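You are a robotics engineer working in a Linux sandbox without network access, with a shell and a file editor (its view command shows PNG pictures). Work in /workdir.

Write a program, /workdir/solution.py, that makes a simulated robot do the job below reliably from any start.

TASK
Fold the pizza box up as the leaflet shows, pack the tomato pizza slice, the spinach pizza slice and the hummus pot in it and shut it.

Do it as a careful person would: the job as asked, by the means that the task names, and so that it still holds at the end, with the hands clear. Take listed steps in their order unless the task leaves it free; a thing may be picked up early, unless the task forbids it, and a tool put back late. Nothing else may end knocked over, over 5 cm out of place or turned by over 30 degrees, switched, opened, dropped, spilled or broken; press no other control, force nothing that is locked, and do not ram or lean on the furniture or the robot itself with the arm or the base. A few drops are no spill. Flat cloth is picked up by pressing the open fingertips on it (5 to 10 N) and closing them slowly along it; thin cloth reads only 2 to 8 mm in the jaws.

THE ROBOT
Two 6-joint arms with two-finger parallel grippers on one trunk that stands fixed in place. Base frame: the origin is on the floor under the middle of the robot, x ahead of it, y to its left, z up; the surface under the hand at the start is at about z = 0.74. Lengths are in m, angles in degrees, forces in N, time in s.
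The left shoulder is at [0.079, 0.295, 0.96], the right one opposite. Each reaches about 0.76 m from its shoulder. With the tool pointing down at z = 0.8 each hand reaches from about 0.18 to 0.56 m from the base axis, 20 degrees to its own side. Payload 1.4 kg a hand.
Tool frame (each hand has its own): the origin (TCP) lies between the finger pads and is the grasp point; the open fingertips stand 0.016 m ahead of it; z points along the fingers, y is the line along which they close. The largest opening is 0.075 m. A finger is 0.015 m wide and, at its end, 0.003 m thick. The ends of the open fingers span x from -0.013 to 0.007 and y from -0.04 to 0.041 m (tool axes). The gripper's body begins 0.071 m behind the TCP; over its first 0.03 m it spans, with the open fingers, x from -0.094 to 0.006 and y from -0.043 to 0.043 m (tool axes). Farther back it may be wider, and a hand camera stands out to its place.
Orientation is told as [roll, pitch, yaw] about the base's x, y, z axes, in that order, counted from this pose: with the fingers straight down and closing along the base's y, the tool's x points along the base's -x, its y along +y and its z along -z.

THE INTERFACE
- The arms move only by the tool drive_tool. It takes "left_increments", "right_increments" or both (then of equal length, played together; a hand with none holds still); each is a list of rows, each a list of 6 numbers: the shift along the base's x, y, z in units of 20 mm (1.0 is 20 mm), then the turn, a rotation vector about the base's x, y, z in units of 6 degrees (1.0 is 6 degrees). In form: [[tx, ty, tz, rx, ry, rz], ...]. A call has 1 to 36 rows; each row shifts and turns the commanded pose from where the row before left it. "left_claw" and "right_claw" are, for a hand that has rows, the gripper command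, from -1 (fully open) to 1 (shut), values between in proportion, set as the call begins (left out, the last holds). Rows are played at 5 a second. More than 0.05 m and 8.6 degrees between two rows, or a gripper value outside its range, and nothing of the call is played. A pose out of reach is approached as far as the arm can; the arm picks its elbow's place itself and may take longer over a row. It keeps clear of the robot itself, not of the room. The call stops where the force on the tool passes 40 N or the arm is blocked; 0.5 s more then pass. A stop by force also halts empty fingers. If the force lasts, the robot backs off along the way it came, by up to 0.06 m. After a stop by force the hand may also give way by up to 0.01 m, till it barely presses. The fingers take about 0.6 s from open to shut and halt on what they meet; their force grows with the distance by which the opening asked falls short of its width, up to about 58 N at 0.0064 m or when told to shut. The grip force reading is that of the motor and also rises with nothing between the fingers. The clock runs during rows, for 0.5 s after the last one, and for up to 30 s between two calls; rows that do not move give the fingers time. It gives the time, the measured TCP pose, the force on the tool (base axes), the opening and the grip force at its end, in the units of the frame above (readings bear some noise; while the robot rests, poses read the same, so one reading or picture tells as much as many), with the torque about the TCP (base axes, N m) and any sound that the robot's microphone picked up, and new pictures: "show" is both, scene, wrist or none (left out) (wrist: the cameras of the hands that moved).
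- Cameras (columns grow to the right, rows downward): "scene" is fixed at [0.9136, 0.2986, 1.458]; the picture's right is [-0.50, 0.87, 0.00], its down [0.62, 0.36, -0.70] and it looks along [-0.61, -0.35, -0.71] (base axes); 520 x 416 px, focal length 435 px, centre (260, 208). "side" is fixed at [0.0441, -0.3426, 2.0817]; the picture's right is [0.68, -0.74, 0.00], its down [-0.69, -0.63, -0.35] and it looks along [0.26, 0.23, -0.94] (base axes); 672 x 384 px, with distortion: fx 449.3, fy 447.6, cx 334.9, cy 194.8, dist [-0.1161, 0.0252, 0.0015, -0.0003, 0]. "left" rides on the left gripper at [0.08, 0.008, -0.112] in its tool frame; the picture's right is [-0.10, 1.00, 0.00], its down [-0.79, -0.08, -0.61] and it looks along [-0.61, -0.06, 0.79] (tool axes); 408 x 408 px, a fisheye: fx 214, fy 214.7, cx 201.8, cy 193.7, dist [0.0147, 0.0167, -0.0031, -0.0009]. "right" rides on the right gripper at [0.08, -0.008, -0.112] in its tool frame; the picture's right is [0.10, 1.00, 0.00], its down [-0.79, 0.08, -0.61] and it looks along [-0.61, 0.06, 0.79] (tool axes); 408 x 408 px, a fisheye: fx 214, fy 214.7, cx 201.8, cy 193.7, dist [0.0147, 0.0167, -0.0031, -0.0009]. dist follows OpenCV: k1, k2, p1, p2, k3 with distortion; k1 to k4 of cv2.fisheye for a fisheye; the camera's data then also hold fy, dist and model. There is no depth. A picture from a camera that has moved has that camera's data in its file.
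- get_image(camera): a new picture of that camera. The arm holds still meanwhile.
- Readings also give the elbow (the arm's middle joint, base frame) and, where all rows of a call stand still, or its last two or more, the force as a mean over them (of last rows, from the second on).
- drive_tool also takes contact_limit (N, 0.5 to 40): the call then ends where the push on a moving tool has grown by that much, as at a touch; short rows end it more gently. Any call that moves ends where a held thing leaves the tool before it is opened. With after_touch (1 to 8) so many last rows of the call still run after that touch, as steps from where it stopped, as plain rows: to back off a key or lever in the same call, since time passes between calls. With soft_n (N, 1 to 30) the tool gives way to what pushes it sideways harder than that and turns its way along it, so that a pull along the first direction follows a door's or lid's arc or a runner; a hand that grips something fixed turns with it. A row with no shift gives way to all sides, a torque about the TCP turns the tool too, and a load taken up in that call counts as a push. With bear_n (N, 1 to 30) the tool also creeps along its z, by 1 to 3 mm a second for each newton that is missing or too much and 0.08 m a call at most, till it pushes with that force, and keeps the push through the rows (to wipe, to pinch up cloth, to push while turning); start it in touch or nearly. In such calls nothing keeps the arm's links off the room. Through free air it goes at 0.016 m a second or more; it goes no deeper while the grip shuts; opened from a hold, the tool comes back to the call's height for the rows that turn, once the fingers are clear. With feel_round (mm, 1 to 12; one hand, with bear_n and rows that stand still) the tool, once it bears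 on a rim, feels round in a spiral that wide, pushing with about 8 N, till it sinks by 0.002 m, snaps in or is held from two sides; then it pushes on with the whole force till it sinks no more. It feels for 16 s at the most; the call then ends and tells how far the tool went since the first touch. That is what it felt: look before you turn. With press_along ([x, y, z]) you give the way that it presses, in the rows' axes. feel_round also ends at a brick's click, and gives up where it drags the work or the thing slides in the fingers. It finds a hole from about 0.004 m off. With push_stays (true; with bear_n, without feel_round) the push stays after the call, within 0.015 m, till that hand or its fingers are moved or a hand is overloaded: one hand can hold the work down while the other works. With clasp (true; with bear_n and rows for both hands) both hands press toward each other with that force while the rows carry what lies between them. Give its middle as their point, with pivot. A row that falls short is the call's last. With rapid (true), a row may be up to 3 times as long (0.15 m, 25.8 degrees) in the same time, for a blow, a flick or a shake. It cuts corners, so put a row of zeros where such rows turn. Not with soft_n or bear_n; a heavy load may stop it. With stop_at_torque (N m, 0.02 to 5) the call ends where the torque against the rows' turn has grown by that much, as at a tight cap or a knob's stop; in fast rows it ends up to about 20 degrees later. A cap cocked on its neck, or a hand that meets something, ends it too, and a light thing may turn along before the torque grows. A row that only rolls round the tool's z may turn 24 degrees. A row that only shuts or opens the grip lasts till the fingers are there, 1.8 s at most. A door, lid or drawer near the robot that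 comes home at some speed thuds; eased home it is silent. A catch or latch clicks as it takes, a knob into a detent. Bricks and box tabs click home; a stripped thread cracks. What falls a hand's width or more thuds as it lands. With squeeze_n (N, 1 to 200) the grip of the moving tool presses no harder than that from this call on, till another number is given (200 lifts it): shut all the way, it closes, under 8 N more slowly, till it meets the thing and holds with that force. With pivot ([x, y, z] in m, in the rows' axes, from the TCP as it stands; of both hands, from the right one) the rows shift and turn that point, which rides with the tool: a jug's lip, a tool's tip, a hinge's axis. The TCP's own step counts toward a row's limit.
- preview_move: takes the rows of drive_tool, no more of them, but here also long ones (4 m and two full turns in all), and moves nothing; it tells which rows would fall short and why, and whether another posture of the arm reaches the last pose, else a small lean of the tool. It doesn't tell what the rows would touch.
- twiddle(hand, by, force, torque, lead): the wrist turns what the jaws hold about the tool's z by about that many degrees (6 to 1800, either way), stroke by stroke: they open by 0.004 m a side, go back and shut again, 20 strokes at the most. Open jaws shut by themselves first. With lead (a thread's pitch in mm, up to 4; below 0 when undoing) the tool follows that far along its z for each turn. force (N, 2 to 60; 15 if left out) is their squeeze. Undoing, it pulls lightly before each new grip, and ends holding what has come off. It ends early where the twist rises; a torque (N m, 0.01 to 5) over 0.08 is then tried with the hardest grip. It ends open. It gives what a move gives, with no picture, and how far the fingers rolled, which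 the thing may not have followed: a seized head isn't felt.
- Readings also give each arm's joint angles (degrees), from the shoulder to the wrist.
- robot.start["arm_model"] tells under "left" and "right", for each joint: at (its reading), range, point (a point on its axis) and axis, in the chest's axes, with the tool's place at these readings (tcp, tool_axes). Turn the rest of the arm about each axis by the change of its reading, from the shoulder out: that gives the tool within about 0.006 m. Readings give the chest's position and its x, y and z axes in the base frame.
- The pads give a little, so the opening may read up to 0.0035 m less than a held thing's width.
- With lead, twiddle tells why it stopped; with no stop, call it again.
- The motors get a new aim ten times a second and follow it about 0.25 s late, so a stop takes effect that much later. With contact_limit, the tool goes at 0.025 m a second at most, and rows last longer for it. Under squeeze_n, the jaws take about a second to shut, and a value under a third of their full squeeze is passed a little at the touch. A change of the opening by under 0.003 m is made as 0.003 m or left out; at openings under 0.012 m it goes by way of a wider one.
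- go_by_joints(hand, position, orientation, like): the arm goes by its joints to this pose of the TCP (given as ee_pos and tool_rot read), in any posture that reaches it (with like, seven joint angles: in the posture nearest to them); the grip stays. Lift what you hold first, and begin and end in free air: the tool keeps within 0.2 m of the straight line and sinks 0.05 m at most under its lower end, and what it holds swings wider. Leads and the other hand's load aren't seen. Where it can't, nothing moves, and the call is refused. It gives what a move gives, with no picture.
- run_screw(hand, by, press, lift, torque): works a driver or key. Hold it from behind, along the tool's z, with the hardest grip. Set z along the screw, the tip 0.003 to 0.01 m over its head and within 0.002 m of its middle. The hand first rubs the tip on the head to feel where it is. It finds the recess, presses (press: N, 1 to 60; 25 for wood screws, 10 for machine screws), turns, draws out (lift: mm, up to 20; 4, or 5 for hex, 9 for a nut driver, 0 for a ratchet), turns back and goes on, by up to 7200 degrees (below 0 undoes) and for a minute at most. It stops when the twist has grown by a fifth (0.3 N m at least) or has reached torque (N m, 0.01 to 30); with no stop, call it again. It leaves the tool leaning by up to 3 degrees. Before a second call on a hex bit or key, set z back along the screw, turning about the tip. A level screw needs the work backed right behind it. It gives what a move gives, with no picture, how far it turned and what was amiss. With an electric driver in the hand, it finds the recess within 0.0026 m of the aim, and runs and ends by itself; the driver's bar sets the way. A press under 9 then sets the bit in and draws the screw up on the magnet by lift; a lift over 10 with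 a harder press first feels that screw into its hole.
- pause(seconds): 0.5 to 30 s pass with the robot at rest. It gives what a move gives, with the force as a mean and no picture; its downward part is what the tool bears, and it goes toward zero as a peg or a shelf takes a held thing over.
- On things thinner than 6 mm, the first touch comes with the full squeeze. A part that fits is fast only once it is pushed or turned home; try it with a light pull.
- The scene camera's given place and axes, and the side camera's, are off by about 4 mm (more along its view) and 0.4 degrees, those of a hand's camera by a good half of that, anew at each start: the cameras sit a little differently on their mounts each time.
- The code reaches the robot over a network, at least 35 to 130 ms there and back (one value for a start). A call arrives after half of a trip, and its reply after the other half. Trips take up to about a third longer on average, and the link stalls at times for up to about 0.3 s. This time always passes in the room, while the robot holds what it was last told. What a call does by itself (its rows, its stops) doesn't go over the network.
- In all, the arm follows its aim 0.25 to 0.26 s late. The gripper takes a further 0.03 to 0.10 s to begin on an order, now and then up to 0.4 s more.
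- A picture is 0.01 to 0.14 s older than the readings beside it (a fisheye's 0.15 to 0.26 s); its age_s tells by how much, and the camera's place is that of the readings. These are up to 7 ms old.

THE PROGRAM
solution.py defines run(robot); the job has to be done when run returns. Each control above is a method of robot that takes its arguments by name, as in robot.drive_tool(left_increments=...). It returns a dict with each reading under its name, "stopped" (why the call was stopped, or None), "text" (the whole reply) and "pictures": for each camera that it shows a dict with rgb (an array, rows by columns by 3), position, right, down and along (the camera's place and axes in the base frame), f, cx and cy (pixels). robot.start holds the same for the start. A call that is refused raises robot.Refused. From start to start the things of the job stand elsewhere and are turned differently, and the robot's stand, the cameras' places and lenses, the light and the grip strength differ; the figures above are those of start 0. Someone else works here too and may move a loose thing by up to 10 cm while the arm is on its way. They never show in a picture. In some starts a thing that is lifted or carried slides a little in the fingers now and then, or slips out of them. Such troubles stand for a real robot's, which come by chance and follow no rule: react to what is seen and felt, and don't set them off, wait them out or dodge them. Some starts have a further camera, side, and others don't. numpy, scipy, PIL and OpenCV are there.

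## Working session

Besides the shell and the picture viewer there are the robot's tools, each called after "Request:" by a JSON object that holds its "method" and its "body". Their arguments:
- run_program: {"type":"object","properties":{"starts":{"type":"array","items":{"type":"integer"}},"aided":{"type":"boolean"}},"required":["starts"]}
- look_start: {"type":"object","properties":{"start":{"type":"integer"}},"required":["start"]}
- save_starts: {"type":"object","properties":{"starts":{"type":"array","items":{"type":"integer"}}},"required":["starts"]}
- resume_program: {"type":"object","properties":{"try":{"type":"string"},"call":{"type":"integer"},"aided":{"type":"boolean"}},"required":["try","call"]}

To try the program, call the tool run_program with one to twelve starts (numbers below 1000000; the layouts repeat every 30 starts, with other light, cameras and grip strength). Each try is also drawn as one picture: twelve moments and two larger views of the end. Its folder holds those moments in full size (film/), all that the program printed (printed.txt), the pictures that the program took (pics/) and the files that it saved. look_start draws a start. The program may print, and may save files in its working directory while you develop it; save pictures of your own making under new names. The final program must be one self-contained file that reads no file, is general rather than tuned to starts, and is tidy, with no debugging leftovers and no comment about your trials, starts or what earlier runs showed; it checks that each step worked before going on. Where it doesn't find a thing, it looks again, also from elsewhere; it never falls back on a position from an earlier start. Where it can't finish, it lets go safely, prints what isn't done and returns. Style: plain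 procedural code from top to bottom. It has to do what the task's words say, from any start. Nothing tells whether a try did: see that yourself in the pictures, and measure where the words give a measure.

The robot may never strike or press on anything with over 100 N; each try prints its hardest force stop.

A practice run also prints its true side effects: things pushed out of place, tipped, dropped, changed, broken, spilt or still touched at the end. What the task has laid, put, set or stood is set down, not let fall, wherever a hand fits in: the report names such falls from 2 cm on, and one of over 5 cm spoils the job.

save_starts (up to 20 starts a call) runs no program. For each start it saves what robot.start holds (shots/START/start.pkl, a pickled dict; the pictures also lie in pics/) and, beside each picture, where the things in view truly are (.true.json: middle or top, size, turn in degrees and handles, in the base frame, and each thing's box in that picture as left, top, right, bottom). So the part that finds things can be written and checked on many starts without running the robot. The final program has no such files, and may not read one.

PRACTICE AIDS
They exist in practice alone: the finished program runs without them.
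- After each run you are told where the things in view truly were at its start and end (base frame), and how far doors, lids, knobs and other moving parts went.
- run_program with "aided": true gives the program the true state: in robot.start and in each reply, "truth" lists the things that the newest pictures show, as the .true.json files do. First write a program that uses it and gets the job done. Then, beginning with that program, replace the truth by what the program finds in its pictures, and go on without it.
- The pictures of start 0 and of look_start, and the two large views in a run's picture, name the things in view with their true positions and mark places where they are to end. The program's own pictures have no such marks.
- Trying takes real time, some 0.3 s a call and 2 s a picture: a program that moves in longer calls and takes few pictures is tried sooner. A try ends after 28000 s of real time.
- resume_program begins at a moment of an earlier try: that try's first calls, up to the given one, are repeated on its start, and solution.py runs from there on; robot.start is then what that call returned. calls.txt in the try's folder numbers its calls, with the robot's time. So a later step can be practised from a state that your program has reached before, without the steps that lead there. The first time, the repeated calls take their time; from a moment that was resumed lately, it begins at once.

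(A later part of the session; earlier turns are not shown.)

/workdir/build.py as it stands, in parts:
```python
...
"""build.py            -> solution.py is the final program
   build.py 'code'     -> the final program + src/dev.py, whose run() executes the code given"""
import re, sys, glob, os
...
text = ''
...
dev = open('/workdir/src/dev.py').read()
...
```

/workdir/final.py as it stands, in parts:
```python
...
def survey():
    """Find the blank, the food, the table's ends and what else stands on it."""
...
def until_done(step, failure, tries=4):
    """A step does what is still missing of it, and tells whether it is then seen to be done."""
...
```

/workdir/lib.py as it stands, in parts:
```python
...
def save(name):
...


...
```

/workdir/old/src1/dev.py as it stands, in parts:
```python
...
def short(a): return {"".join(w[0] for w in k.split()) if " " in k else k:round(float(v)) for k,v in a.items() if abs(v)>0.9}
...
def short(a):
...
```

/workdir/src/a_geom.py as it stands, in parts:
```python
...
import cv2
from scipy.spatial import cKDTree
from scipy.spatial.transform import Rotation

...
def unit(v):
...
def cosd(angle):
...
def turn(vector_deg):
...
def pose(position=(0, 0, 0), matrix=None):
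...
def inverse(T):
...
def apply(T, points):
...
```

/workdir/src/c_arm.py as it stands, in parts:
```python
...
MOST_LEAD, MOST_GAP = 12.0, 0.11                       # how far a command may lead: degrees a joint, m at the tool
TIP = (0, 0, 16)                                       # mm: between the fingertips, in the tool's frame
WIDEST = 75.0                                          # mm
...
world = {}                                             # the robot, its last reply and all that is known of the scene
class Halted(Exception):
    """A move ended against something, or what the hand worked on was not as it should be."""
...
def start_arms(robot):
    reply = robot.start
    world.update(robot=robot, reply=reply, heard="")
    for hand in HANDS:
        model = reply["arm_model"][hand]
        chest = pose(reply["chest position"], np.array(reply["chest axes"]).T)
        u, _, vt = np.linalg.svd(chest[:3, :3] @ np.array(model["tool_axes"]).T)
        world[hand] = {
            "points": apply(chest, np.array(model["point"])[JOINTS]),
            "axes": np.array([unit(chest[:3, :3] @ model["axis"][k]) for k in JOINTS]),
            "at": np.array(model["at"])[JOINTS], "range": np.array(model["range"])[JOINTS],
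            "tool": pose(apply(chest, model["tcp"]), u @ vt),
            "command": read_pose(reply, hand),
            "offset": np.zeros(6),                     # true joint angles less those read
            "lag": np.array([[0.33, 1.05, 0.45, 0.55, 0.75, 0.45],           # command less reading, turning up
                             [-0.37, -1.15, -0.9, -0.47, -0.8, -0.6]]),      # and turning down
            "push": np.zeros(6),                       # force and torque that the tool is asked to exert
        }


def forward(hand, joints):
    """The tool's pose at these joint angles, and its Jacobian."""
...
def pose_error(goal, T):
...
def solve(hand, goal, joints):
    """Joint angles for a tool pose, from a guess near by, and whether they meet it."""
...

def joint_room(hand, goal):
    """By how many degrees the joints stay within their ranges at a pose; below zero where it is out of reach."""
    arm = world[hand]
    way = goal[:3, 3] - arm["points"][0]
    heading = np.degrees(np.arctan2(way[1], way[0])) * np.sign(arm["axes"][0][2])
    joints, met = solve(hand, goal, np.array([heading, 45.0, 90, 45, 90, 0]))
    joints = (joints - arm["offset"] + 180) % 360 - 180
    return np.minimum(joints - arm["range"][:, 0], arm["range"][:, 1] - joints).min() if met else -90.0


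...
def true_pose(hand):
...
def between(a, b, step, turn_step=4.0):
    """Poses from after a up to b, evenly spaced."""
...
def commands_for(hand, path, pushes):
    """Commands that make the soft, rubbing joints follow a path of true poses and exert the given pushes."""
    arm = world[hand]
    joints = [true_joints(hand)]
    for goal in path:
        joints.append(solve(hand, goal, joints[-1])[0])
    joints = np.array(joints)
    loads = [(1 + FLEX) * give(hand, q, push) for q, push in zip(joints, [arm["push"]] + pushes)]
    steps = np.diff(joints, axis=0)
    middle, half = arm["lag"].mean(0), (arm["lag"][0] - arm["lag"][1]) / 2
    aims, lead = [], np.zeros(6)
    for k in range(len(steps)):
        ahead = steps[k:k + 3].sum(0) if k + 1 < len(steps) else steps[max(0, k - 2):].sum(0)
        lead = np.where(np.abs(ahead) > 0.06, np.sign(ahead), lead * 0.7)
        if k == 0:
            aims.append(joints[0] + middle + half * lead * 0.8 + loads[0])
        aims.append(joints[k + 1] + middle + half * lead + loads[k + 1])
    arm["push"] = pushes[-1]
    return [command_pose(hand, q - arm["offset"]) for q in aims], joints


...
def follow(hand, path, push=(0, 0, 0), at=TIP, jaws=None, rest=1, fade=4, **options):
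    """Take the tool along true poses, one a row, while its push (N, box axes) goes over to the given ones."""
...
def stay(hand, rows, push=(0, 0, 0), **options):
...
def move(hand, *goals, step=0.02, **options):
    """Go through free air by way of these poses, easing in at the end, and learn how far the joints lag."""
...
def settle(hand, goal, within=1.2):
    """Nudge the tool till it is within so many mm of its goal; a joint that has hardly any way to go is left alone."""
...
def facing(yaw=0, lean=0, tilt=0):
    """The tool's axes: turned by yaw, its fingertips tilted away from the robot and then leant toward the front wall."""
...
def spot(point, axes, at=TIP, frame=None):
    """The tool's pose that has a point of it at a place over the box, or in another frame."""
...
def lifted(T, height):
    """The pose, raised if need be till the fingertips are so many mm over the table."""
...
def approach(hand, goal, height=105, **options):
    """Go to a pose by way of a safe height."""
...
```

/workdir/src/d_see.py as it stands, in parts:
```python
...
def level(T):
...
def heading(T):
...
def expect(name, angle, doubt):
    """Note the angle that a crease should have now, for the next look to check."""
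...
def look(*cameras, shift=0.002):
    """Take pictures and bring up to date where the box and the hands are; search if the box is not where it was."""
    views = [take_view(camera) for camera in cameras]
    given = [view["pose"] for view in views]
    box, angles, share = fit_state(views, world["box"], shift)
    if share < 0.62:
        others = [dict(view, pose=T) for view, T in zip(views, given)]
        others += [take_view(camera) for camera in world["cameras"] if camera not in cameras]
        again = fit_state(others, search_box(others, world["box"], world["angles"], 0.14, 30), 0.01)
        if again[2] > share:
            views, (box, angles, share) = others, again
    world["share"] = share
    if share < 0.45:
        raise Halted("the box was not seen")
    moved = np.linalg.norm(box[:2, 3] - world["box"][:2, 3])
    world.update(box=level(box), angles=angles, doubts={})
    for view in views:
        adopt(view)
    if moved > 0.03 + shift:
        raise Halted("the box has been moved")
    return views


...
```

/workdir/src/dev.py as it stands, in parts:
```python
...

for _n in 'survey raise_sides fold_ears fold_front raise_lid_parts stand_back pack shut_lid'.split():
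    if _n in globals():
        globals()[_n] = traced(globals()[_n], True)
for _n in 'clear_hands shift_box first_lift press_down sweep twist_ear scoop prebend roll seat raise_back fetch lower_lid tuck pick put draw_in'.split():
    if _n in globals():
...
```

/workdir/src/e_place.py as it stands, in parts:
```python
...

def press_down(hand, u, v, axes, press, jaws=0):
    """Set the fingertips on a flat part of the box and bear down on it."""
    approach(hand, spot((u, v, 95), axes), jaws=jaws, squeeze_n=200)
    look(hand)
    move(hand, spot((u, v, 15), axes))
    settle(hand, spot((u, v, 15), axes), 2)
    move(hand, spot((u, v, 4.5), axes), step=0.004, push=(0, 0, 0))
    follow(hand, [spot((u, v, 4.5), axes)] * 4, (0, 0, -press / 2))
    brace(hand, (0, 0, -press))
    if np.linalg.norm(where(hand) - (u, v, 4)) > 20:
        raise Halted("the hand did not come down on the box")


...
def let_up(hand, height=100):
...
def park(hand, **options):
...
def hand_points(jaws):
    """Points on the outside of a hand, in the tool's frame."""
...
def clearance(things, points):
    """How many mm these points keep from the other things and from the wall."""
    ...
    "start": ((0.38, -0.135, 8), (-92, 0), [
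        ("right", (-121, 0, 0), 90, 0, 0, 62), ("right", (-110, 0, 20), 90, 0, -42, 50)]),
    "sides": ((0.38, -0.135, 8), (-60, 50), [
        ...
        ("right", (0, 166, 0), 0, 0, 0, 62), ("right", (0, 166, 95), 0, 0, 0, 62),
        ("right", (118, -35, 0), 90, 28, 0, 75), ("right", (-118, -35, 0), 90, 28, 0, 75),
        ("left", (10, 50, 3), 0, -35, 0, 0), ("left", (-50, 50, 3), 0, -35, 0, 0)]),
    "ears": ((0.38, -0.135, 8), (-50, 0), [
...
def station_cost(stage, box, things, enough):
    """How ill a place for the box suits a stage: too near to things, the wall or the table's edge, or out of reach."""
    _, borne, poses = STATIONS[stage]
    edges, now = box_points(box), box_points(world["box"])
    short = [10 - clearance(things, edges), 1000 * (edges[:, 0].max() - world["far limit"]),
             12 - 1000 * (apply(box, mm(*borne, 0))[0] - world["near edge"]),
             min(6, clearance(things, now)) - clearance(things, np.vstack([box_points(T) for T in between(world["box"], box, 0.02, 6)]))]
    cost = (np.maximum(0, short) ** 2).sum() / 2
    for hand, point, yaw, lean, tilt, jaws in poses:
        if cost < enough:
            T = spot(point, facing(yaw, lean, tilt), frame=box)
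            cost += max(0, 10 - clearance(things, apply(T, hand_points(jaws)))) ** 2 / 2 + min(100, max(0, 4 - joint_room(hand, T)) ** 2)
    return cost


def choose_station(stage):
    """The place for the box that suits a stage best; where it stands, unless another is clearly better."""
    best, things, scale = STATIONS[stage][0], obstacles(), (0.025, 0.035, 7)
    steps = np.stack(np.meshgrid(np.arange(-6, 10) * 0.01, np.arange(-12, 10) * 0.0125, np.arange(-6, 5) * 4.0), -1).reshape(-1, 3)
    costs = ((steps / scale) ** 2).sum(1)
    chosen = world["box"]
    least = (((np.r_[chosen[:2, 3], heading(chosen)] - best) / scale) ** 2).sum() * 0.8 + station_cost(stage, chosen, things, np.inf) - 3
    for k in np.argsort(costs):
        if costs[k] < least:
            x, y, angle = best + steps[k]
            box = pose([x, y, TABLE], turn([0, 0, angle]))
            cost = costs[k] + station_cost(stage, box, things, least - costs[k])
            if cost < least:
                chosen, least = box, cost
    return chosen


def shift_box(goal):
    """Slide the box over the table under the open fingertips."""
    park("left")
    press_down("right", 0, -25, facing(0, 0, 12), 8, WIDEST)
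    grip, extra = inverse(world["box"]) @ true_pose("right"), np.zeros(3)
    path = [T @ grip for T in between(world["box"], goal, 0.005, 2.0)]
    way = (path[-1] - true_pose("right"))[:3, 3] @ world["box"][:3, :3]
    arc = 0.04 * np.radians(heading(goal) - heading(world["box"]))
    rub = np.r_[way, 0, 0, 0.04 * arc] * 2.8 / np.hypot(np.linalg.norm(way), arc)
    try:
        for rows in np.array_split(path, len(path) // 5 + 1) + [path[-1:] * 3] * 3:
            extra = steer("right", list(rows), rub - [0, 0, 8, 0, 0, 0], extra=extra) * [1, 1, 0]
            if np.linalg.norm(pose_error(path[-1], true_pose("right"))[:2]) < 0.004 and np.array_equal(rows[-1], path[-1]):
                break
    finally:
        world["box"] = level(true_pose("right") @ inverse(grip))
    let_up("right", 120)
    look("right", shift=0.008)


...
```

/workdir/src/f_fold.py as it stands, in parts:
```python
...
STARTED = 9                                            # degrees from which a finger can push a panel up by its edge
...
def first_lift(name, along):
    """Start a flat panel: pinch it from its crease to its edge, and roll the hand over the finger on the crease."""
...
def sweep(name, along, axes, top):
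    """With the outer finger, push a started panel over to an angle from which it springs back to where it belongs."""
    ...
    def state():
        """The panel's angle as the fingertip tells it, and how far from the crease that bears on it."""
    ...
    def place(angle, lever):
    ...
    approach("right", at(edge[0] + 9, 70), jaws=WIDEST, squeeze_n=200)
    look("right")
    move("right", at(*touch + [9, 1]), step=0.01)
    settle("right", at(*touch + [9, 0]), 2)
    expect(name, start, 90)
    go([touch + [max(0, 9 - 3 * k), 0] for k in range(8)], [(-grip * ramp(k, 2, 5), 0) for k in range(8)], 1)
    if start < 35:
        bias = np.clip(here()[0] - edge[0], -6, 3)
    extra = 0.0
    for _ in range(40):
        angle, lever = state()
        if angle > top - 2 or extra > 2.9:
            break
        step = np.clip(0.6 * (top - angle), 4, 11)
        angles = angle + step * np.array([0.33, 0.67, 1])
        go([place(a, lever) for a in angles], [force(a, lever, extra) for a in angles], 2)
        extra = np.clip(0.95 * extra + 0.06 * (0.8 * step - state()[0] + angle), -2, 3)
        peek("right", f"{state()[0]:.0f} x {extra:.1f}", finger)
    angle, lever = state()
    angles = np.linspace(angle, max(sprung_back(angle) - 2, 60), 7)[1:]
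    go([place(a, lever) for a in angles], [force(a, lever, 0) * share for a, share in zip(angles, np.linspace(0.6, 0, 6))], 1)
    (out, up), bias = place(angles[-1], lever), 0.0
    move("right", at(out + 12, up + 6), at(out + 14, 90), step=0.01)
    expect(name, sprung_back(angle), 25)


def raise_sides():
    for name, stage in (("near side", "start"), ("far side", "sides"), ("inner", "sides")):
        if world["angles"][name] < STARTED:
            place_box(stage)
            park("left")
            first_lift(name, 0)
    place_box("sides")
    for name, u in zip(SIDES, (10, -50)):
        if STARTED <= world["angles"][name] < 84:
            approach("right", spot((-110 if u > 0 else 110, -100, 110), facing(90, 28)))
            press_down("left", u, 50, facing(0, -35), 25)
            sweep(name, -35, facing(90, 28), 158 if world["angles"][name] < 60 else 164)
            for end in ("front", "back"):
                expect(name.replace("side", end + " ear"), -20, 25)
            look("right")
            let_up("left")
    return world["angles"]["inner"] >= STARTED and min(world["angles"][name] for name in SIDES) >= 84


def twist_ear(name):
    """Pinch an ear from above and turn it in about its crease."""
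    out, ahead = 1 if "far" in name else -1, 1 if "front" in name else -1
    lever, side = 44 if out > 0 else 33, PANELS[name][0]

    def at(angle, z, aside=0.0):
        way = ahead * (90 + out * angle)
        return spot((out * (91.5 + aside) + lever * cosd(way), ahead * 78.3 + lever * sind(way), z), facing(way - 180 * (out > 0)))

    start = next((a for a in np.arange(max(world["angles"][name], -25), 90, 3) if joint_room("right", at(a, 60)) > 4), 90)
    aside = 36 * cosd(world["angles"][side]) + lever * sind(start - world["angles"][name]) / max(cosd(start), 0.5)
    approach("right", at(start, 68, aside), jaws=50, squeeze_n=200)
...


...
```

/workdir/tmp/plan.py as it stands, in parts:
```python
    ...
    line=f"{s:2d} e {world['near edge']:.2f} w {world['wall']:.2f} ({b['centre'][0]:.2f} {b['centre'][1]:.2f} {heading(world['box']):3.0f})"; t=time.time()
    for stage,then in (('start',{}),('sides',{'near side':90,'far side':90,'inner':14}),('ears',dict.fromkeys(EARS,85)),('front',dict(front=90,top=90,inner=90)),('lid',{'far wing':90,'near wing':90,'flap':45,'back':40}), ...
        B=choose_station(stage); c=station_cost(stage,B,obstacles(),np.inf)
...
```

```bash
cd /workdir && python3 - <<'EOF'
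import re
def sub(path, old, new, count=1):
    s=open(path).read()
    assert old in s, (path, old[:60])
    open(path,'w').write(s.replace(old,new,count))
sub('src/a_geom.py','from scipy.spatial import cKDTree\n','from scipy.optimize import lsq_linear\nfrom scipy.spatial import cKDTree\n')
sub('src/c_arm.py','''            "push": np.zeros(6),                       # force and torque that the tool is asked to exert
        }
''','''            "push": np.zeros(6),                       # force and torque that the tool is asked to exert
        }
        world[hand]["range"][2, 0] = STRETCHED
''')
sub('src/c_arm.py','''TIP = (0, 0, 16) ''','''STRETCHED = 24.0                                       # degrees: an elbow straighter than this is of no use
TIP = (0, 0, 16) ''')
sub('src/c_arm.py','''def joint_room(hand, goal):''','''def reach_for(hand, goal, joints):
    """Joint angles for the next pose of a path; at the end of its reach, the tool leans rather than falls short."""
    limits = world[hand]["range"] + world[hand]["offset"][:, None] + [2, -2]
    found, met = solve(hand, goal, joints)
    if met and np.array_equal(found, np.clip(found, *limits.T)):
        return found
    weight = np.repeat([1, 0.04], 3)
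    for _ in range(8):
        T, J = forward(hand, joints)
        error = pose_error(goal, T) * weight
        bounds = np.radians(limits.T - joints)
        joints = joints + 0.7 * np.degrees(lsq_linear(J * weight[:, None], error, bounds, "bvls").x)
    if np.linalg.norm(error) > 0.015:
        raise Halted("a pose is out of reach")
    return joints


def joint_room(hand, goal):''')
sub('src/c_arm.py','joints.append(solve(hand, goal, joints[-1])[0])','joints.append(reach_for(hand, goal, joints[-1]))')
sub('src/d_see.py','if share < 0.62:','if share < 0.56:')
s=open('src/e_place.py').read()
a=s.index('def shift_box(goal):')
s=s[:a]+'''def wall_stands():
    return world["angles"]["near side"] > 70


def carry_box(goal):
    """Pinch the near side wall and take the box to another place."""
    def at(z):
        return spot((-91.5 - 36 * cosd(world["angles"]["near side"]), 0, z), facing(90))

    approach("right", at(90), jaws=40, squeeze_n=200)
    look("right")
    move("right", at(31), step=0.01)
    settle("right", at(30), 2)
    follow("right", [at(30)] * 5, jaws=0, squeeze_n=40)
    grip = inverse(world["box"]) @ true_pose("right")
    try:
        follow("right", [T @ grip for T in between(world["box"], goal, 0.008, 2.5)])
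        settle("right", goal @ grip, 2)
    finally:
        world["box"] = level(true_pose("right") @ inverse(grip))
    stay("right", 3, jaws=40, squeeze_n=200)
    move("right", lifted(true_pose("right"), 110))
    look("right", shift=0.008)


def slide_blank(goal):
    """Slide the flat blank along under the fingertips; it follows them only in part, and does not turn."""
    press_down("right", -20, -25, facing(0, 0, 12), 8)
    T, way = true_pose("right"), (goal - world["box"])[:3, 3]
    follow("right", between(T, pose(way / FOLLOWS) @ T, 0.003), 3.3 * unit(way) @ world["box"][:3, :3] - [0, 0, 8], fade=1)
    world["box"] = level(pose((true_pose("right") - T)[:3, 3] * FOLLOWS) @ world["box"])
    let_up("right", 130)
    look("right", shift=0.005 + 0.3 * np.linalg.norm(way))


def place_box(stage):
    for _ in range(4):
        goal = choose_station(stage)
        if np.linalg.norm(pose_error(goal, world["box"]) * [1, 1, 1, 0.2, 0.2, 0.2]) < 0.008:
            break
        park("left")
        (carry_box if wall_stands() else slide_blank)(goal)
'''
open('src/e_place.py','w').write(s)
sub('src/e_place.py','''def press_down(''','''FOLLOWS = 0.8                                          # the share of a drag under the fingertips that the blank goes along


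def press_down(''')
sub('src/e_place.py','''        ("right", (-121, 0, 0), 90, 0, 0, 62), ("right", (-110, 0, 20), 90, 0, -42, 50)]),''',
'''        ("right", (-121, 0, 0), 90, 0, 0, 62), ("right", (-110, 0, 20), 90, 0, -42, 50), ("right", (-118, -35, 0), 90, 28, 0, 75),
        ("left", (0, 60, 3), 0, -35, 12, 0), ("left", (0, 60, 95), 0, -35, 12, 0)]),''')
sub('src/e_place.py','''        ("right", (118, -35, 0), 90, 28, 0, 75), ("right", (-118, -35, 0), 90, 28, 0, 75),
        ("left", (10, 50, 3), 0, -35, 0, 0), ("left", (-50, 50, 3), 0, -35, 0, 0)]),''',
'''        ("right", (118, -35, 0), 90, 28, 0, 75), ("right", (-91, 0, 30), 90, 0, 0, 40), ("left", (-50, 50, 3), 0, -35, 0, 0)]),''')
sub('src/e_place.py','''            cost += max(0, 10 - clearance(things, apply(T, hand_points(jaws)))) ** 2 / 2 + min(100, max(0, 4 - joint_room(hand, T)) ** 2)''',
'''            cost += max(0, 10 - clearance(things, apply(T, hand_points(jaws))), 1000 * (NEAREST - T[0, 3])) ** 2 / 2
            cost += min(100, max(0, 4 - joint_room(hand, T)) ** 2)''')
sub('src/e_place.py','FOLLOWS = 0.8 ','''NEAREST = 0.235                                        # m: the least x at which a hand works clear of the trunk
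FOLLOWS = 0.8 ''')
sub('src/e_place.py','''    steps = np.stack(np.meshgrid(np.arange(-6, 10) * 0.01, np.arange(-12, 10) * 0.0125, np.arange(-6, 5) * 4.0), -1).reshape(-1, 3)''',
'''    spins = np.arange(-6, 5) * 4.0 if wall_stands() else heading(world["box"]) - best[2]
    steps = np.stack(np.meshgrid(np.arange(-6, 10) * 0.01, np.arange(-12, 10) * 0.0125, spins), -1).reshape(-1, 3)''')
sub('src/e_place.py','''    costs = ((steps / scale) ** 2).sum(1)
    chosen = world["box"]
    least = (((np.r_[chosen[:2, 3], heading(chosen)] - best) / scale) ** 2).sum() * 0.8 + station_cost(stage, chosen, things, np.inf) - 3
''','''    chosen = world["box"]
    steps = np.vstack([steps, np.r_[chosen[:2, 3], heading(chosen)] - best])
    costs = ((steps / scale)[:, :2 + wall_stands()] ** 2).sum(1)
    least = 0.8 * costs[-1] + station_cost(stage, chosen, things, np.inf) - 3
''')
s=open('src/f_fold.py').read()
a=s.index('def raise_sides():'); b=s.index('def twist_ear')
s=s[:a]+'''def raise_side(name, stage, lifts, hold, tilt):
    if world["angles"][name] < 84 or min(world["angles"][panel] for panel in lifts) < STARTED:
        place_box(stage)
    for panel in lifts:
        if world["angles"][panel] < STARTED:
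            park("left")
            first_lift(panel, 0)
    if STARTED <= world["angles"][name] < 84:
        approach("right", spot((-110 if "near" in name else 110, -100, 110), facing(90, 28)))
        press_down("left", *hold, facing(0, -35, tilt), 25)
        sweep(name, -35, facing(90, 28), 158 if world["angles"][name] < 60 else 164)
        for end in ("front", "back"):
            expect(name.replace("side", end + " ear"), -20, 25)
        look("right")
        let_up("left")
    return world["angles"][name] >= 84 and min(world["angles"][panel] for panel in lifts) >= STARTED


def raise_near_side():
    return raise_side("near side", "start", ["near side"], (0, 60), 12)


def raise_far_side():
    return raise_side("far side", "sides", ["far side", "inner"], (-50, 50), 0)


'''+s[b:]
open('src/f_fold.py','w').write(s)
sub('src/f_fold.py','''    extra = 0.0
    for _ in range(40):
        angle, lever = state()
        if angle > top - 2 or extra > 2.9:''','''    extra = 0.8
    for _ in range(40):
        angle, lever = state()
        if angle > top - 2 or extra > 4.4:''')
sub('src/f_fold.py','extra = np.clip(0.95 * extra + 0.06 * (0.8 * step - state()[0] + angle), -2, 3)','extra = np.clip(0.95 * extra + 0.07 * (0.8 * step - state()[0] + angle), -2, 4.5)')
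sub('src/dev.py',"survey raise_sides fold_ears","survey raise_near_side raise_far_side fold_ears")
sub('src/dev.py',"clear_hands shift_box","clear_hands carry_box slide_blank")
sub('tmp/plan.py',"(('start',{}),('sides',{'near side':90,'far side':90,'inner':14})","(('start',{'near side':90,'near front ear':-25,'near back ear':-25}),('sides',{'far side':90,'inner':14})")
EOF
./build.py && python3 tmp/plan.py
```

```text
1590 lines
 0 e 0.18 w -0.54 (0.34 -0.09 -11) | 0.36 -0.14 -11 c6 | 0.36 -0.14 4 c0 | stay c0 | stay c0 | 0.37 -0.05 2 c0 | stay c0 0.6s
 1 e 0.23 w -0.59 (0.46 -0.26 -16) | 0.38 -0.15 -16 c0 | 0.38 -0.16 8 c0 | 0.38 -0.17 4 c0 | stay c0 | 0.38 -0.06 6 c0 | stay c0 0.9s
 2 e 0.28 w -0.69 (0.43 -0.16  18) | 0.38 -0.14 18 c0 | stay c0 | stay c0 | 0.38 -0.14 8 c0 | 0.38 -0.05 6 c0 | stay c0 0.2s
 3 e 0.19 w -0.56 (0.41 -0.19  -5) | 0.38 -0.15 -5 c0 | stay c0 | 0.36 -0.14 12 c0 | stay c0 | 0.38 -0.05 6 c0 | stay c0 0.4s
 4 e 0.27 w -0.48 (0.49 -0.01  22) | 0.38 -0.14 22 c0 | 0.38 -0.14 8 c0 | stay c0 | stay c0 | 0.38 -0.05 6 c0 | stay c0 0.2s
 5 e 0.19 w -0.52 (0.40 -0.10  21) | 0.38 -0.14 21 c0 | stay c0 | stay c0 | stay c0 | 0.38 -0.05 6 c0 | stay c0 0.2s
 6 e 0.33 w -0.63 (0.47 -0.20 -17) | 0.44 -0.16 -17 c0 | 0.41 -0.17 8 c0 | stay c0 | 0.40 -0.16 8 c0 | 0.40 -0.05 10 c0 | 0.42 -0.05 2 c0 1.9s
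 7 e 0.27 w -0.68 (0.46 -0.17 -20) | 0.38 -0.14 -20 c0 | 0.38 -0.14 8 c0 | stay c0 | stay c0 | 0.38 -0.05 6 c0 | stay c0 0.2s
 8 e 0.27 w -0.64 (0.42 -0.11  20) | 0.38 -0.14 20 c0 | stay c0 | stay c0 | stay c0 | 0.38 -0.05 6 c0 | stay c0 0.1s
 9 e 0.28 w -0.68 (0.45 -0.18 -11) | 0.38 -0.15 -11 c0 | 0.38 -0.16 8 c0 | 0.37 -0.20 8 c0 | 0.39 -0.16 12 c0 | 0.37 -0.06 6 c0 | stay c0 2.6s
10 e 0.33 w -0.45 (0.50 -0.06   5) | 0.43 -0.11 5 c33 | 0.39 -0.11 0 c41 | stay c0 | stay c0 | 0.39 -0.01 10 c0 | 0.41 -0.05 2 c0 13.4s
11 e 0.23 w -0.57 (0.37 -0.18   9) | 0.36 -0.14 9 c5 | 0.37 -0.14 4 c0 | stay c0 | stay c0 | 0.37 -0.05 6 c0 | stay c0 0.4s
12 e 0.23 w -0.52 (0.51 -0.16 -21) | 0.38 -0.14 -21 c0 | 0.38 -0.14 8 c0 | 0.38 -0.15 8 c0 | stay c0 | 0.38 -0.05 6 c0 | stay c0 0.2s
13 e 0.33 w -0.63 (0.49 -0.26   9) | 0.44 -0.21 9 c0 | 0.41 -0.18 4 c0 | 0.40 -0.14 8 c0 | stay c0 | 0.39 -0.05 10 c0 | 0.41 -0.12 -2 c2 5.3s
14 e 0.23 w -0.59 (0.43 -0.14 -39) | 0.38 -0.14 -39 c0 | 0.38 -0.14 8 c0 | stay c1 | stay c0 | 0.38 -0.05 6 c0 | stay c0 0.2s
15 e 0.18 w -0.53 (0.36 -0.05  15) | 0.35 -0.14 15 c2 | stay c0 | 0.38 -0.14 8 c0 | stay c0 | 0.38 -0.05 6 c0 | stay c0 0.3s
16 e 0.23 w -0.58 (0.47 -0.19  -8) | 0.38 -0.18 -8 c0 | 0.39 -0.18 8 c0 | 0.40 -0.20 0 c0 | 0.37 -0.18 8 c0 | 0.38 -0.09 6 c0 | stay c0 3.2s
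17 e 0.23 w -0.58 (0.40 -0.16   9) | 0.38 -0.14 9 c0 | stay c0 | stay c0 | stay c0 | 0.38 -0.05 6 c0 | stay c0 0.1s
18 e 0.28 w -0.58 (0.46 -0.08 -11) | 0.39 -0.14 -11 c0 | 0.38 -0.14 8 c0 | stay c0 | stay c0 | 0.38 -0.05 6 c0 | stay c0 0.2s
19 e 0.33 w -0.62 (0.50 -0.17   0) | 0.44 -0.21 0 c3 | 0.41 -0.22 12 c1 | stay c1 | 0.42 -0.15 20 c41 | 0.39 -0.11 10 c0 | 0.42 -0.11 -2 c0 22.2s
20 e 0.28 w -0.53 (0.45 -0.10   7) | 0.39 -0.14 7 c0 | stay c0 | stay c0 | stay c0 | 0.38 -0.05 6 c0 | stay c0 0.2s
21 e 0.19 w -0.58 (0.34 -0.12 -14) | 0.36 -0.14 -14 c31 | 0.36 -0.14 4 c0 | stay c3 | stay c0 | 0.37 -0.05 2 c0 | stay c0 1.2s
22 e 0.23 w -0.48 (0.41 0.02  -7) | 0.38 -0.14 -7 c0 | 0.38 -0.14 8 c0 | stay c0 | stay c0 | 0.38 -0.05 6 c0 | stay c0 0.2s
23 e 0.27 w -0.63 (0.43 -0.20 -24) | 0.38 -0.18 -24 c0 | 0.39 -0.18 8 c0 | 0.39 -0.17 4 c0 | 0.37 -0.18 12 c0 | 0.38 -0.08 6 c0 | stay c0 1.5s
24 e 0.32 w -0.60 (0.51 -0.15 -27) | 0.41 -0.14 -27 c0 | 0.40 -0.17 8 c0 | stay c0 | 0.39 -0.15 12 c0 | 0.38 -0.05 10 c0 | 0.40 -0.04 6 c0 1.0s
25 e 0.27 w -0.63 (0.48 -0.19  -1) | 0.38 -0.15 -1 c0 | stay c2 | 0.36 -0.17 12 c0 | 0.39 -0.17 8 c0 | 0.38 -0.05 6 c0 | stay c0 1.1s
26 e 0.23 w -0.57 (0.43 -0.17 -24) | 0.38 -0.14 -24 c0 | 0.38 -0.15 8 c0 | 0.37 -0.14 8 c0 | stay c0 | 0.38 -0.06 6 c0 | stay c0 0.2s
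27 e 0.23 w -0.57 (0.47 -0.19  -4) | 0.38 -0.17 -4 c0 | 0.38 -0.18 8 c0 | stay c0 | 0.37 -0.18 4 c1 | 0.38 -0.08 6 c0 | stay c0 1.4s
28 e 0.23 w -0.57 (0.39 -0.12   4) | 0.37 -0.14 4 c0 | stay c0 | stay c0 | stay c0 | 0.38 -0.05 2 c0 | stay c0 0.2s
29 e 0.28 w -0.58 (0.45 -0.12 -24) | 0.38 -0.14 -24 c0 | 0.38 -0.14 8 c0 | stay c0 | 0.39 -0.15 8 c0 | 0.38 -0.05 6 c0 | stay c0 0.2s
```

```bash
cd /workdir && python3 - <<'EOF'
from PIL import Image
import glob
ims=[Image.open(glob.glob(f'shots/{s}/pics/000_scene.png')[0]).convert('RGB') for s in (0,21,10,19)]
W=Image.new('RGB',(1040,832))
for k,i in enumerate(ims): W.paste(i.resize((520,416)),(520*(k%2),416*(k//2)))
W.save('tmp/m.png')
EOF
```

```text
(no output)
```

View /workdir/tmp/m.png

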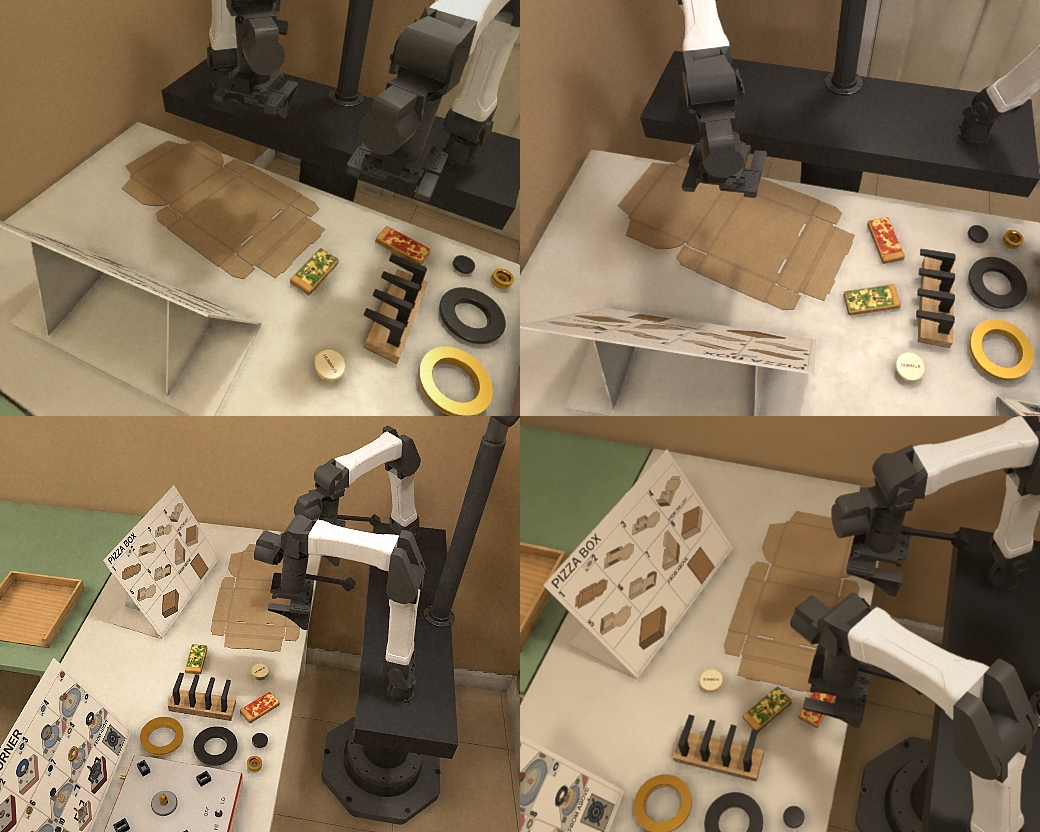

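```bash
cd /workdir && sed -i 's/^NEAREST = 0.235/NEAREST = 0.225/' src/e_place.py && cat > tmp/fold.txt <<'EOF'
survey()
for step in (raise_near_side, raise_far_side, fold_ears, fold_front, raise_lid_parts, stand_back):
    until_done(step, step.__name__, 2)
EOF
./build.py - < tmp/fold.txt
```

```text
1590 lines
```

Request:
{"method": "run_program", "body": {"starts": [14,7,10], "aided": true}}

```text
start 14: the program ran to its end; ended at 612 s after 314 calls; force stops 0; side effects: none; picture: runs/072_start14/film.png
truly, at the start (base frame, m): pizza box middle [0.429, -0.143, 0.741], turned 141.0 degrees; tomato pizza slice middle [0.331, 0.203, 0.748], turned 167.0 degrees; pizza box inside top [0.428, -0.145, 0.743], turned 141.0 degrees; spinach pizza slice middle [0.458, 0.129, 0.748], turned -101.0 degrees; hummus pot middle [0.589, 0.051, 0.75], turned 6.0 degrees; pizza box right back ear middle [0.272, -0.153, 0.741], turned to 0.0 degrees (shut 90.0, open 0.0); pan support middle [0.409, 0.244, 0.781], turned 90.0 degrees; pizza box back wall middle [0.363, -0.226, 0.741], turned to -0.0 degrees (shut 90.0, open 0.0); pizza box right front ear middle [0.406, 0.013, 0.741], turned to -0.0 degrees (shut 90.0, open 0.0); pizza box right lid wing middle [0.215, -0.241, 0.741], turned to 0.0 degrees (shut 90.0, open 0.0); pizza box right side middle [0.338, -0.071, 0.741], turned to 0.0 degrees (shut 90.0, open 0.0); pan support middle [0.453, 0.244, 0.781], turned 90.0 degrees; pizza box lid middle [0.299, -0.305, 0.741], turned to 0.0 degrees (shut 90.0, open 0.0); pan support middle [0.497, 0.244, 0.781], turned 90.0 degrees; drying block middle [0.475, 0.258, 0.752], turned -90.0 degrees; pizza box left back ear middle [0.453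, -0.298, 0.741], turned to 0.0 degrees (shut 90.0, open 0.0)
truly, at the end (base frame, m): pizza box middle [0.388, -0.14, 0.742], turned -171.0 degrees; tomato pizza slice middle [0.331, 0.203, 0.748], turned 167.0 degrees; pizza box inside top [0.389, -0.142, 0.743], turned -171.0 degrees; spinach pizza slice middle [0.458, 0.129, 0.748], turned -101.0 degrees; hummus pot middle [0.589, 0.051, 0.75], turned 6.0 degrees; pizza box inner wall middle [0.368, -0.017, 0.807], turned to 15.0 degrees (shut 90.0, open 0.0); pizza box right side middle [0.297, -0.155, 0.766], turned to 88.2 degrees (shut 90.0, open 0.0); pizza box wall top middle [0.369, -0.027, 0.782], turned to 4.8 degrees (shut 90.0, open 0.0); pizza box right back ear middle [0.338, -0.231, 0.767], turned to 83.3 degrees (shut 90.0, open 0.0); pizza box right front ear middle [0.313, -0.071, 0.767], turned to 85.7 degrees (shut 90.0, open 0.0); pizza box front wall middle [0.372, -0.044, 0.76], turned to 50.2 degrees (shut 90.0, open 0.0); pizza box left front ear middle [0.44, -0.048, 0.77], turned to 81.0 degrees (shut 90.0, open 0.0); pizza box back wall middle [0.406, -0.245, 0.742], turned to -0.2 degrees (shut 90.0, open 0.0); pizza box left back ear middle [0.469, -0.211, 0.769], turned to 81.0 degrees (shut 90.0, open 0.0); pizza box left side middle [0.482, -0.125, 0.766], turned to 82.4 degrees (shut 90.0, open 0.0); pizza box right lid wing middle [0.318, -0.365, 0.742], turned to 0.0 degrees (shut 90.0, open 0.0)
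truly, parts that move: pizza box right back ear turns from 90 (shut) to 0 (open) degrees: 0 at the start, -53.4 to 160.7 on the way, 83.3 at the end; pizza box back wall turns from 90 (shut) to 0 (open) degrees: -0 at the start, -1.2 to 1 on the way, -0.2 at the end; pizza box right front ear turns from 90 (shut) to 0 (open) degrees: -0 at the start, -53.4 to 160.1 on the way, 85.7 at the end; pizza box right lid wing turns from 90 (shut) to 0 (open) degrees: 0 at the start, 0 to 0 on the way, 0 at the end; pizza box right side turns from 90 (shut) to 0 (open) degrees: 0 at the start, 0 to 153.5 on the way, 88.2 at the end; pizza box lid turns from 90 (shut) to 0 (open) degrees: 0 at the start, -0.3 to 0.3 on the way, 0 at the end; pizza box left back ear turns from 90 (shut) to 0 (open) degrees: 0 at the start, -69.7 to 154.7 on the way, 81 at the end; pizza box lid flap turns from 90 (shut) to 0 (open) degrees: 0 at the start, 0 to 0 on the way, 0 at the end

start 7: the program ran to its end; ended at 349 s after 180 calls; force stops 0; side effects: none; picture: runs/072_start7/film.png
truly, at the start (base frame, m): pizza box middle [0.459, -0.171, 0.741], turned 160.0 degrees; tomato pizza slice middle [0.36, 0.145, 0.748], turned -29.0 degrees; pizza box inside top [0.458, -0.173, 0.743], turned 160.0 degrees; spinach pizza slice middle [0.687, 0.049, 0.748], turned 29.0 degrees; hummus pot middle [0.591, 0.056, 0.75], turned -96.0 degrees; burner body middle [0.513, 0.48, 0.788], turned -90.0 degrees; pizza box right side middle [0.349, -0.132, 0.741], turned to 0.0 degrees (shut 90.0, open 0.0); small flame crown middle [0.348, 0.312, 0.75], turned -90.0 degrees; pizza box right back ear middle [0.314, -0.232, 0.741], turned to 0.0 degrees (shut 90.0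, open 0.0); pizza box right front ear middle [0.385, -0.031, 0.741], turned to -0.0 degrees (shut 90.0, open 0.0); enamel ring middle [0.458, 0.277, 0.747], turned -90.0 degrees; pizza box back wall middle [0.423, -0.271, 0.741], turned to -0.0 degrees (shut 90.0, open 0.0); small enamel disc middle [0.348, 0.24, 0.747], turned -90.0 degrees; pizza box right lid wing middle [0.288, -0.334, 0.741], turned to 0.0 degrees (shut 90.0, open 0.0); pizza box front wall middle [0.494, -0.071, 0.741], turned to -0.0 degrees (shut 90.0, open 0.0); pizza box wall top middle [0.504, -0.045, 0.741], turned to -0.0 degrees (shut 90.0, open 0.0)
truly, at the end (base frame, m): pizza box middle [0.355, -0.137, 0.741], turned -171.0 degrees; tomato pizza slice middle [0.36, 0.145, 0.748], turned -29.0 degrees; pizza box inside top [0.355, -0.138, 0.743], turned -171.0 degrees; spinach pizza slice middle [0.687, 0.049, 0.748], turned 29.0 degrees; hummus pot middle [0.591, 0.056, 0.75], turned -96.0 degrees; pizza box right back ear middle [0.263, -0.253, 0.766], turned to -38.4 degrees (shut 90.0, open 0.0); pizza box inner wall middle [0.329, 0.022, 0.748], turned to 14.3 degrees (shut 90.0, open 0.0); pan support middle [0.459, 0.144, 0.781], turned 90.0 degrees; pizza box right lid wing middle [0.284, -0.361, 0.742], turned to 0.0 degrees (shut 90.0, open 0.0); pizza box right side middle [0.264, -0.151, 0.766], turned to 89.8 degrees (shut 90.0, open 0.0); pizza box back wall middle [0.372, -0.242, 0.742], turned to 0.1 degrees (shut 90.0, open 0.0); small enamel disc middle [0.348, 0.24, 0.747], turned -90.0 degrees; pizza box wall top middle [0.333, -0.004, 0.742], turned to -0.3 degrees (shut 90.0, open 0.0); pizza box lid middle [0.388, -0.341, 0.742], turned to -0.1 degrees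 (shut 90.0, open 0.0); pizza box right front ear middle [0.23, -0.054, 0.766], turned to -38.2 degrees (shut 90.0, open 0.0); pizza box front wall middle [0.338, -0.032, 0.742], turned to 0.5 degrees (shut 90.0, open 0.0)
truly, parts that move: pizza box right side turns from 90 (shut) to 0 (open) degrees: 0 at the start, 0 to 159.3 on the way, 89.8 at the end; pizza box right back ear turns from 90 (shut) to 0 (open) degrees: 0 at the start, -73.1 to 0.1 on the way, -38.4 at the end; pizza box right front ear turns from 90 (shut) to 0 (open) degrees: -0 at the start, -73.2 to -0 on the way, -38.2 at the end; pizza box back wall turns from 90 (shut) to 0 (open) degrees: -0 at the start, -0.1 to 0.1 on the way, 0.1 at the end; pizza box right lid wing turns from 90 (shut) to 0 (open) degrees: 0 at the start, 0 to 0 on the way, 0 at the end; pizza box front wall turns from 90 (shut) to 0 (open) degrees: -0 at the start, -0.5 to 0.6 on the way, 0.5 at the end; pizza box wall top turns from 90 (shut) to 0 (open) degrees: -0 at the start, -0.8 to 7 on the way, -0.3 at the end; pizza box lid turns from 90 (shut) to 0 (open) degrees: 0 at the start, -0.1 to 0.1 on the way, -0.1 at the end

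start 10: the program ran to its end; ended at 658 s after 336 calls; force stops 0; side effects: none; picture: runs/072_start10/film.png
truly, at the start (base frame, m): pizza box middle [0.498, -0.061, 0.741], turned -175.0 degrees; tomato pizza slice middle [0.418, 0.335, 0.748], turned -42.0 degrees; pizza box inside top [0.498, -0.063, 0.743], turned -175.0 degrees; spinach pizza slice middle [0.636, 0.198, 0.748], turned 4.0 degrees; hummus pot middle [0.441, 0.215, 0.75], turned -133.0 degrees; pizza box right side middle [0.382, -0.071, 0.741], turned to 0.0 degrees (shut 90.0, open 0.0); pizza box right front ear middle [0.374, 0.037, 0.741], turned to -0.0 degrees (shut 90.0, open 0.0); pizza box right back ear middle [0.391, -0.176, 0.741], turned to 0.0 degrees (shut 90.0, open 0.0); pan support middle [0.509, 0.344, 0.781], turned 90.0 degrees; small enamel disc middle [0.398, 0.44, 0.747], turned -90.0 degrees; pan support middle [0.553, 0.344, 0.781], turned 90.0 degrees; pizza box inner wall middle [0.485, 0.1, 0.741], turned to 0.0 degrees (shut 90.0, open 0.0); pizza box front wall middle [0.489, 0.045, 0.741], turned to -0.0 degrees (shut 90.0, open 0.0); pizza box wall top middle [0.487, 0.073, 0.741], turned to -0.0 degrees (shut 90.0, open 0.0); pizza box right lid wing middle [0.41, -0.279, 0.741], turned to 0.0 degrees (shut 90.0, open 0.0); pizza box back wall middle [0.507, -0.167, 0.741], turned to -0.0 degrees (shut 90.0, open 0.0)
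truly, at the end (base frame, m): pizza box middle [0.399, -0.148, 0.742], turned -170.0 degrees; tomato pizza slice middle [0.418, 0.335, 0.748], turned -42.0 degrees; pizza box inside top [0.399, -0.15, 0.743], turned -170.0 degrees; spinach pizza slice middle [0.636, 0.198, 0.748], turned 4.0 degrees; hummus pot middle [0.441, 0.215, 0.75], turned -133.0 degrees; pizza box inner wall middle [0.375, -0.011, 0.796], turned to 15.8 degrees (shut 90.0, open 0.0); pizza box wall top middle [0.378, -0.027, 0.774], turned to 1.4 degrees (shut 90.0, open 0.0); pizza box front wall middle [0.381, -0.049, 0.757], turned to 37.8 degrees (shut 90.0, open 0.0); pizza box left front ear middle [0.449, -0.054, 0.769], turned to 77.6 degrees (shut 90.0, open 0.0); pizza box right front ear middle [0.32, -0.077, 0.769], turned to 79.3 degrees (shut 90.0, open 0.0); pizza box left side middle [0.492, -0.132, 0.766], turned to 83.2 degrees (shut 90.0, open 0.0); pizza box right side middle [0.306, -0.165, 0.766], turned to 84.6 degrees (shut 90.0, open 0.0); pizza box left back ear middle [0.479, -0.217, 0.769], turned to 83.1 degrees (shut 90.0, open 0.0); pizza box right back ear middle [0.347, -0.24, 0.768], turned to 83.6 degrees (shut 90.0, open 0.0); pizza box back wall middle [0.417, -0.253, 0.742], turned to -0.1 degrees (shut 90.0, open 0.0); pizza box right lid wing middle [0.331, -0.374, 0.742], turned to 0.0 degrees (shut 90.0, open 0.0)
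truly, parts that move: pizza box right side turns from 90 (shut) to 0 (open) degrees: 0 at the start, 0 to 148.5 on the way, 84.6 at the end; pizza box right front ear turns from 90 (shut) to 0 (open) degrees: -0 at the start, -35.1 to 159.6 on the way, 79.3 at the end; pizza box right back ear turns from 90 (shut) to 0 (open) degrees: 0 at the start, -35 to 160.8 on the way, 83.6 at the end; pizza box inner wall turns from 90 (shut) to 0 (open) degrees: 0 at the start, 0 to 42 on the way, 15.8 at the end; pizza box front wall turns from 90 (shut) to 0 (open) degrees: -0 at the start, -5.6 to 90.7 on the way, 37.8 at the end; pizza box wall top turns from 90 (shut) to 0 (open) degrees: -0 at the start, -4 to 14.5 on the way, 1.4 at the end; pizza box right lid wing turns from 90 (shut) to 0 (open) degrees: 0 at the start, 0 to 0 on the way, 0 at the end; pizza box back wall turns from 90 (shut) to 0 (open) degrees: -0 at the start, -1.1 to 0.6 on the way, -0.1 at the end
```

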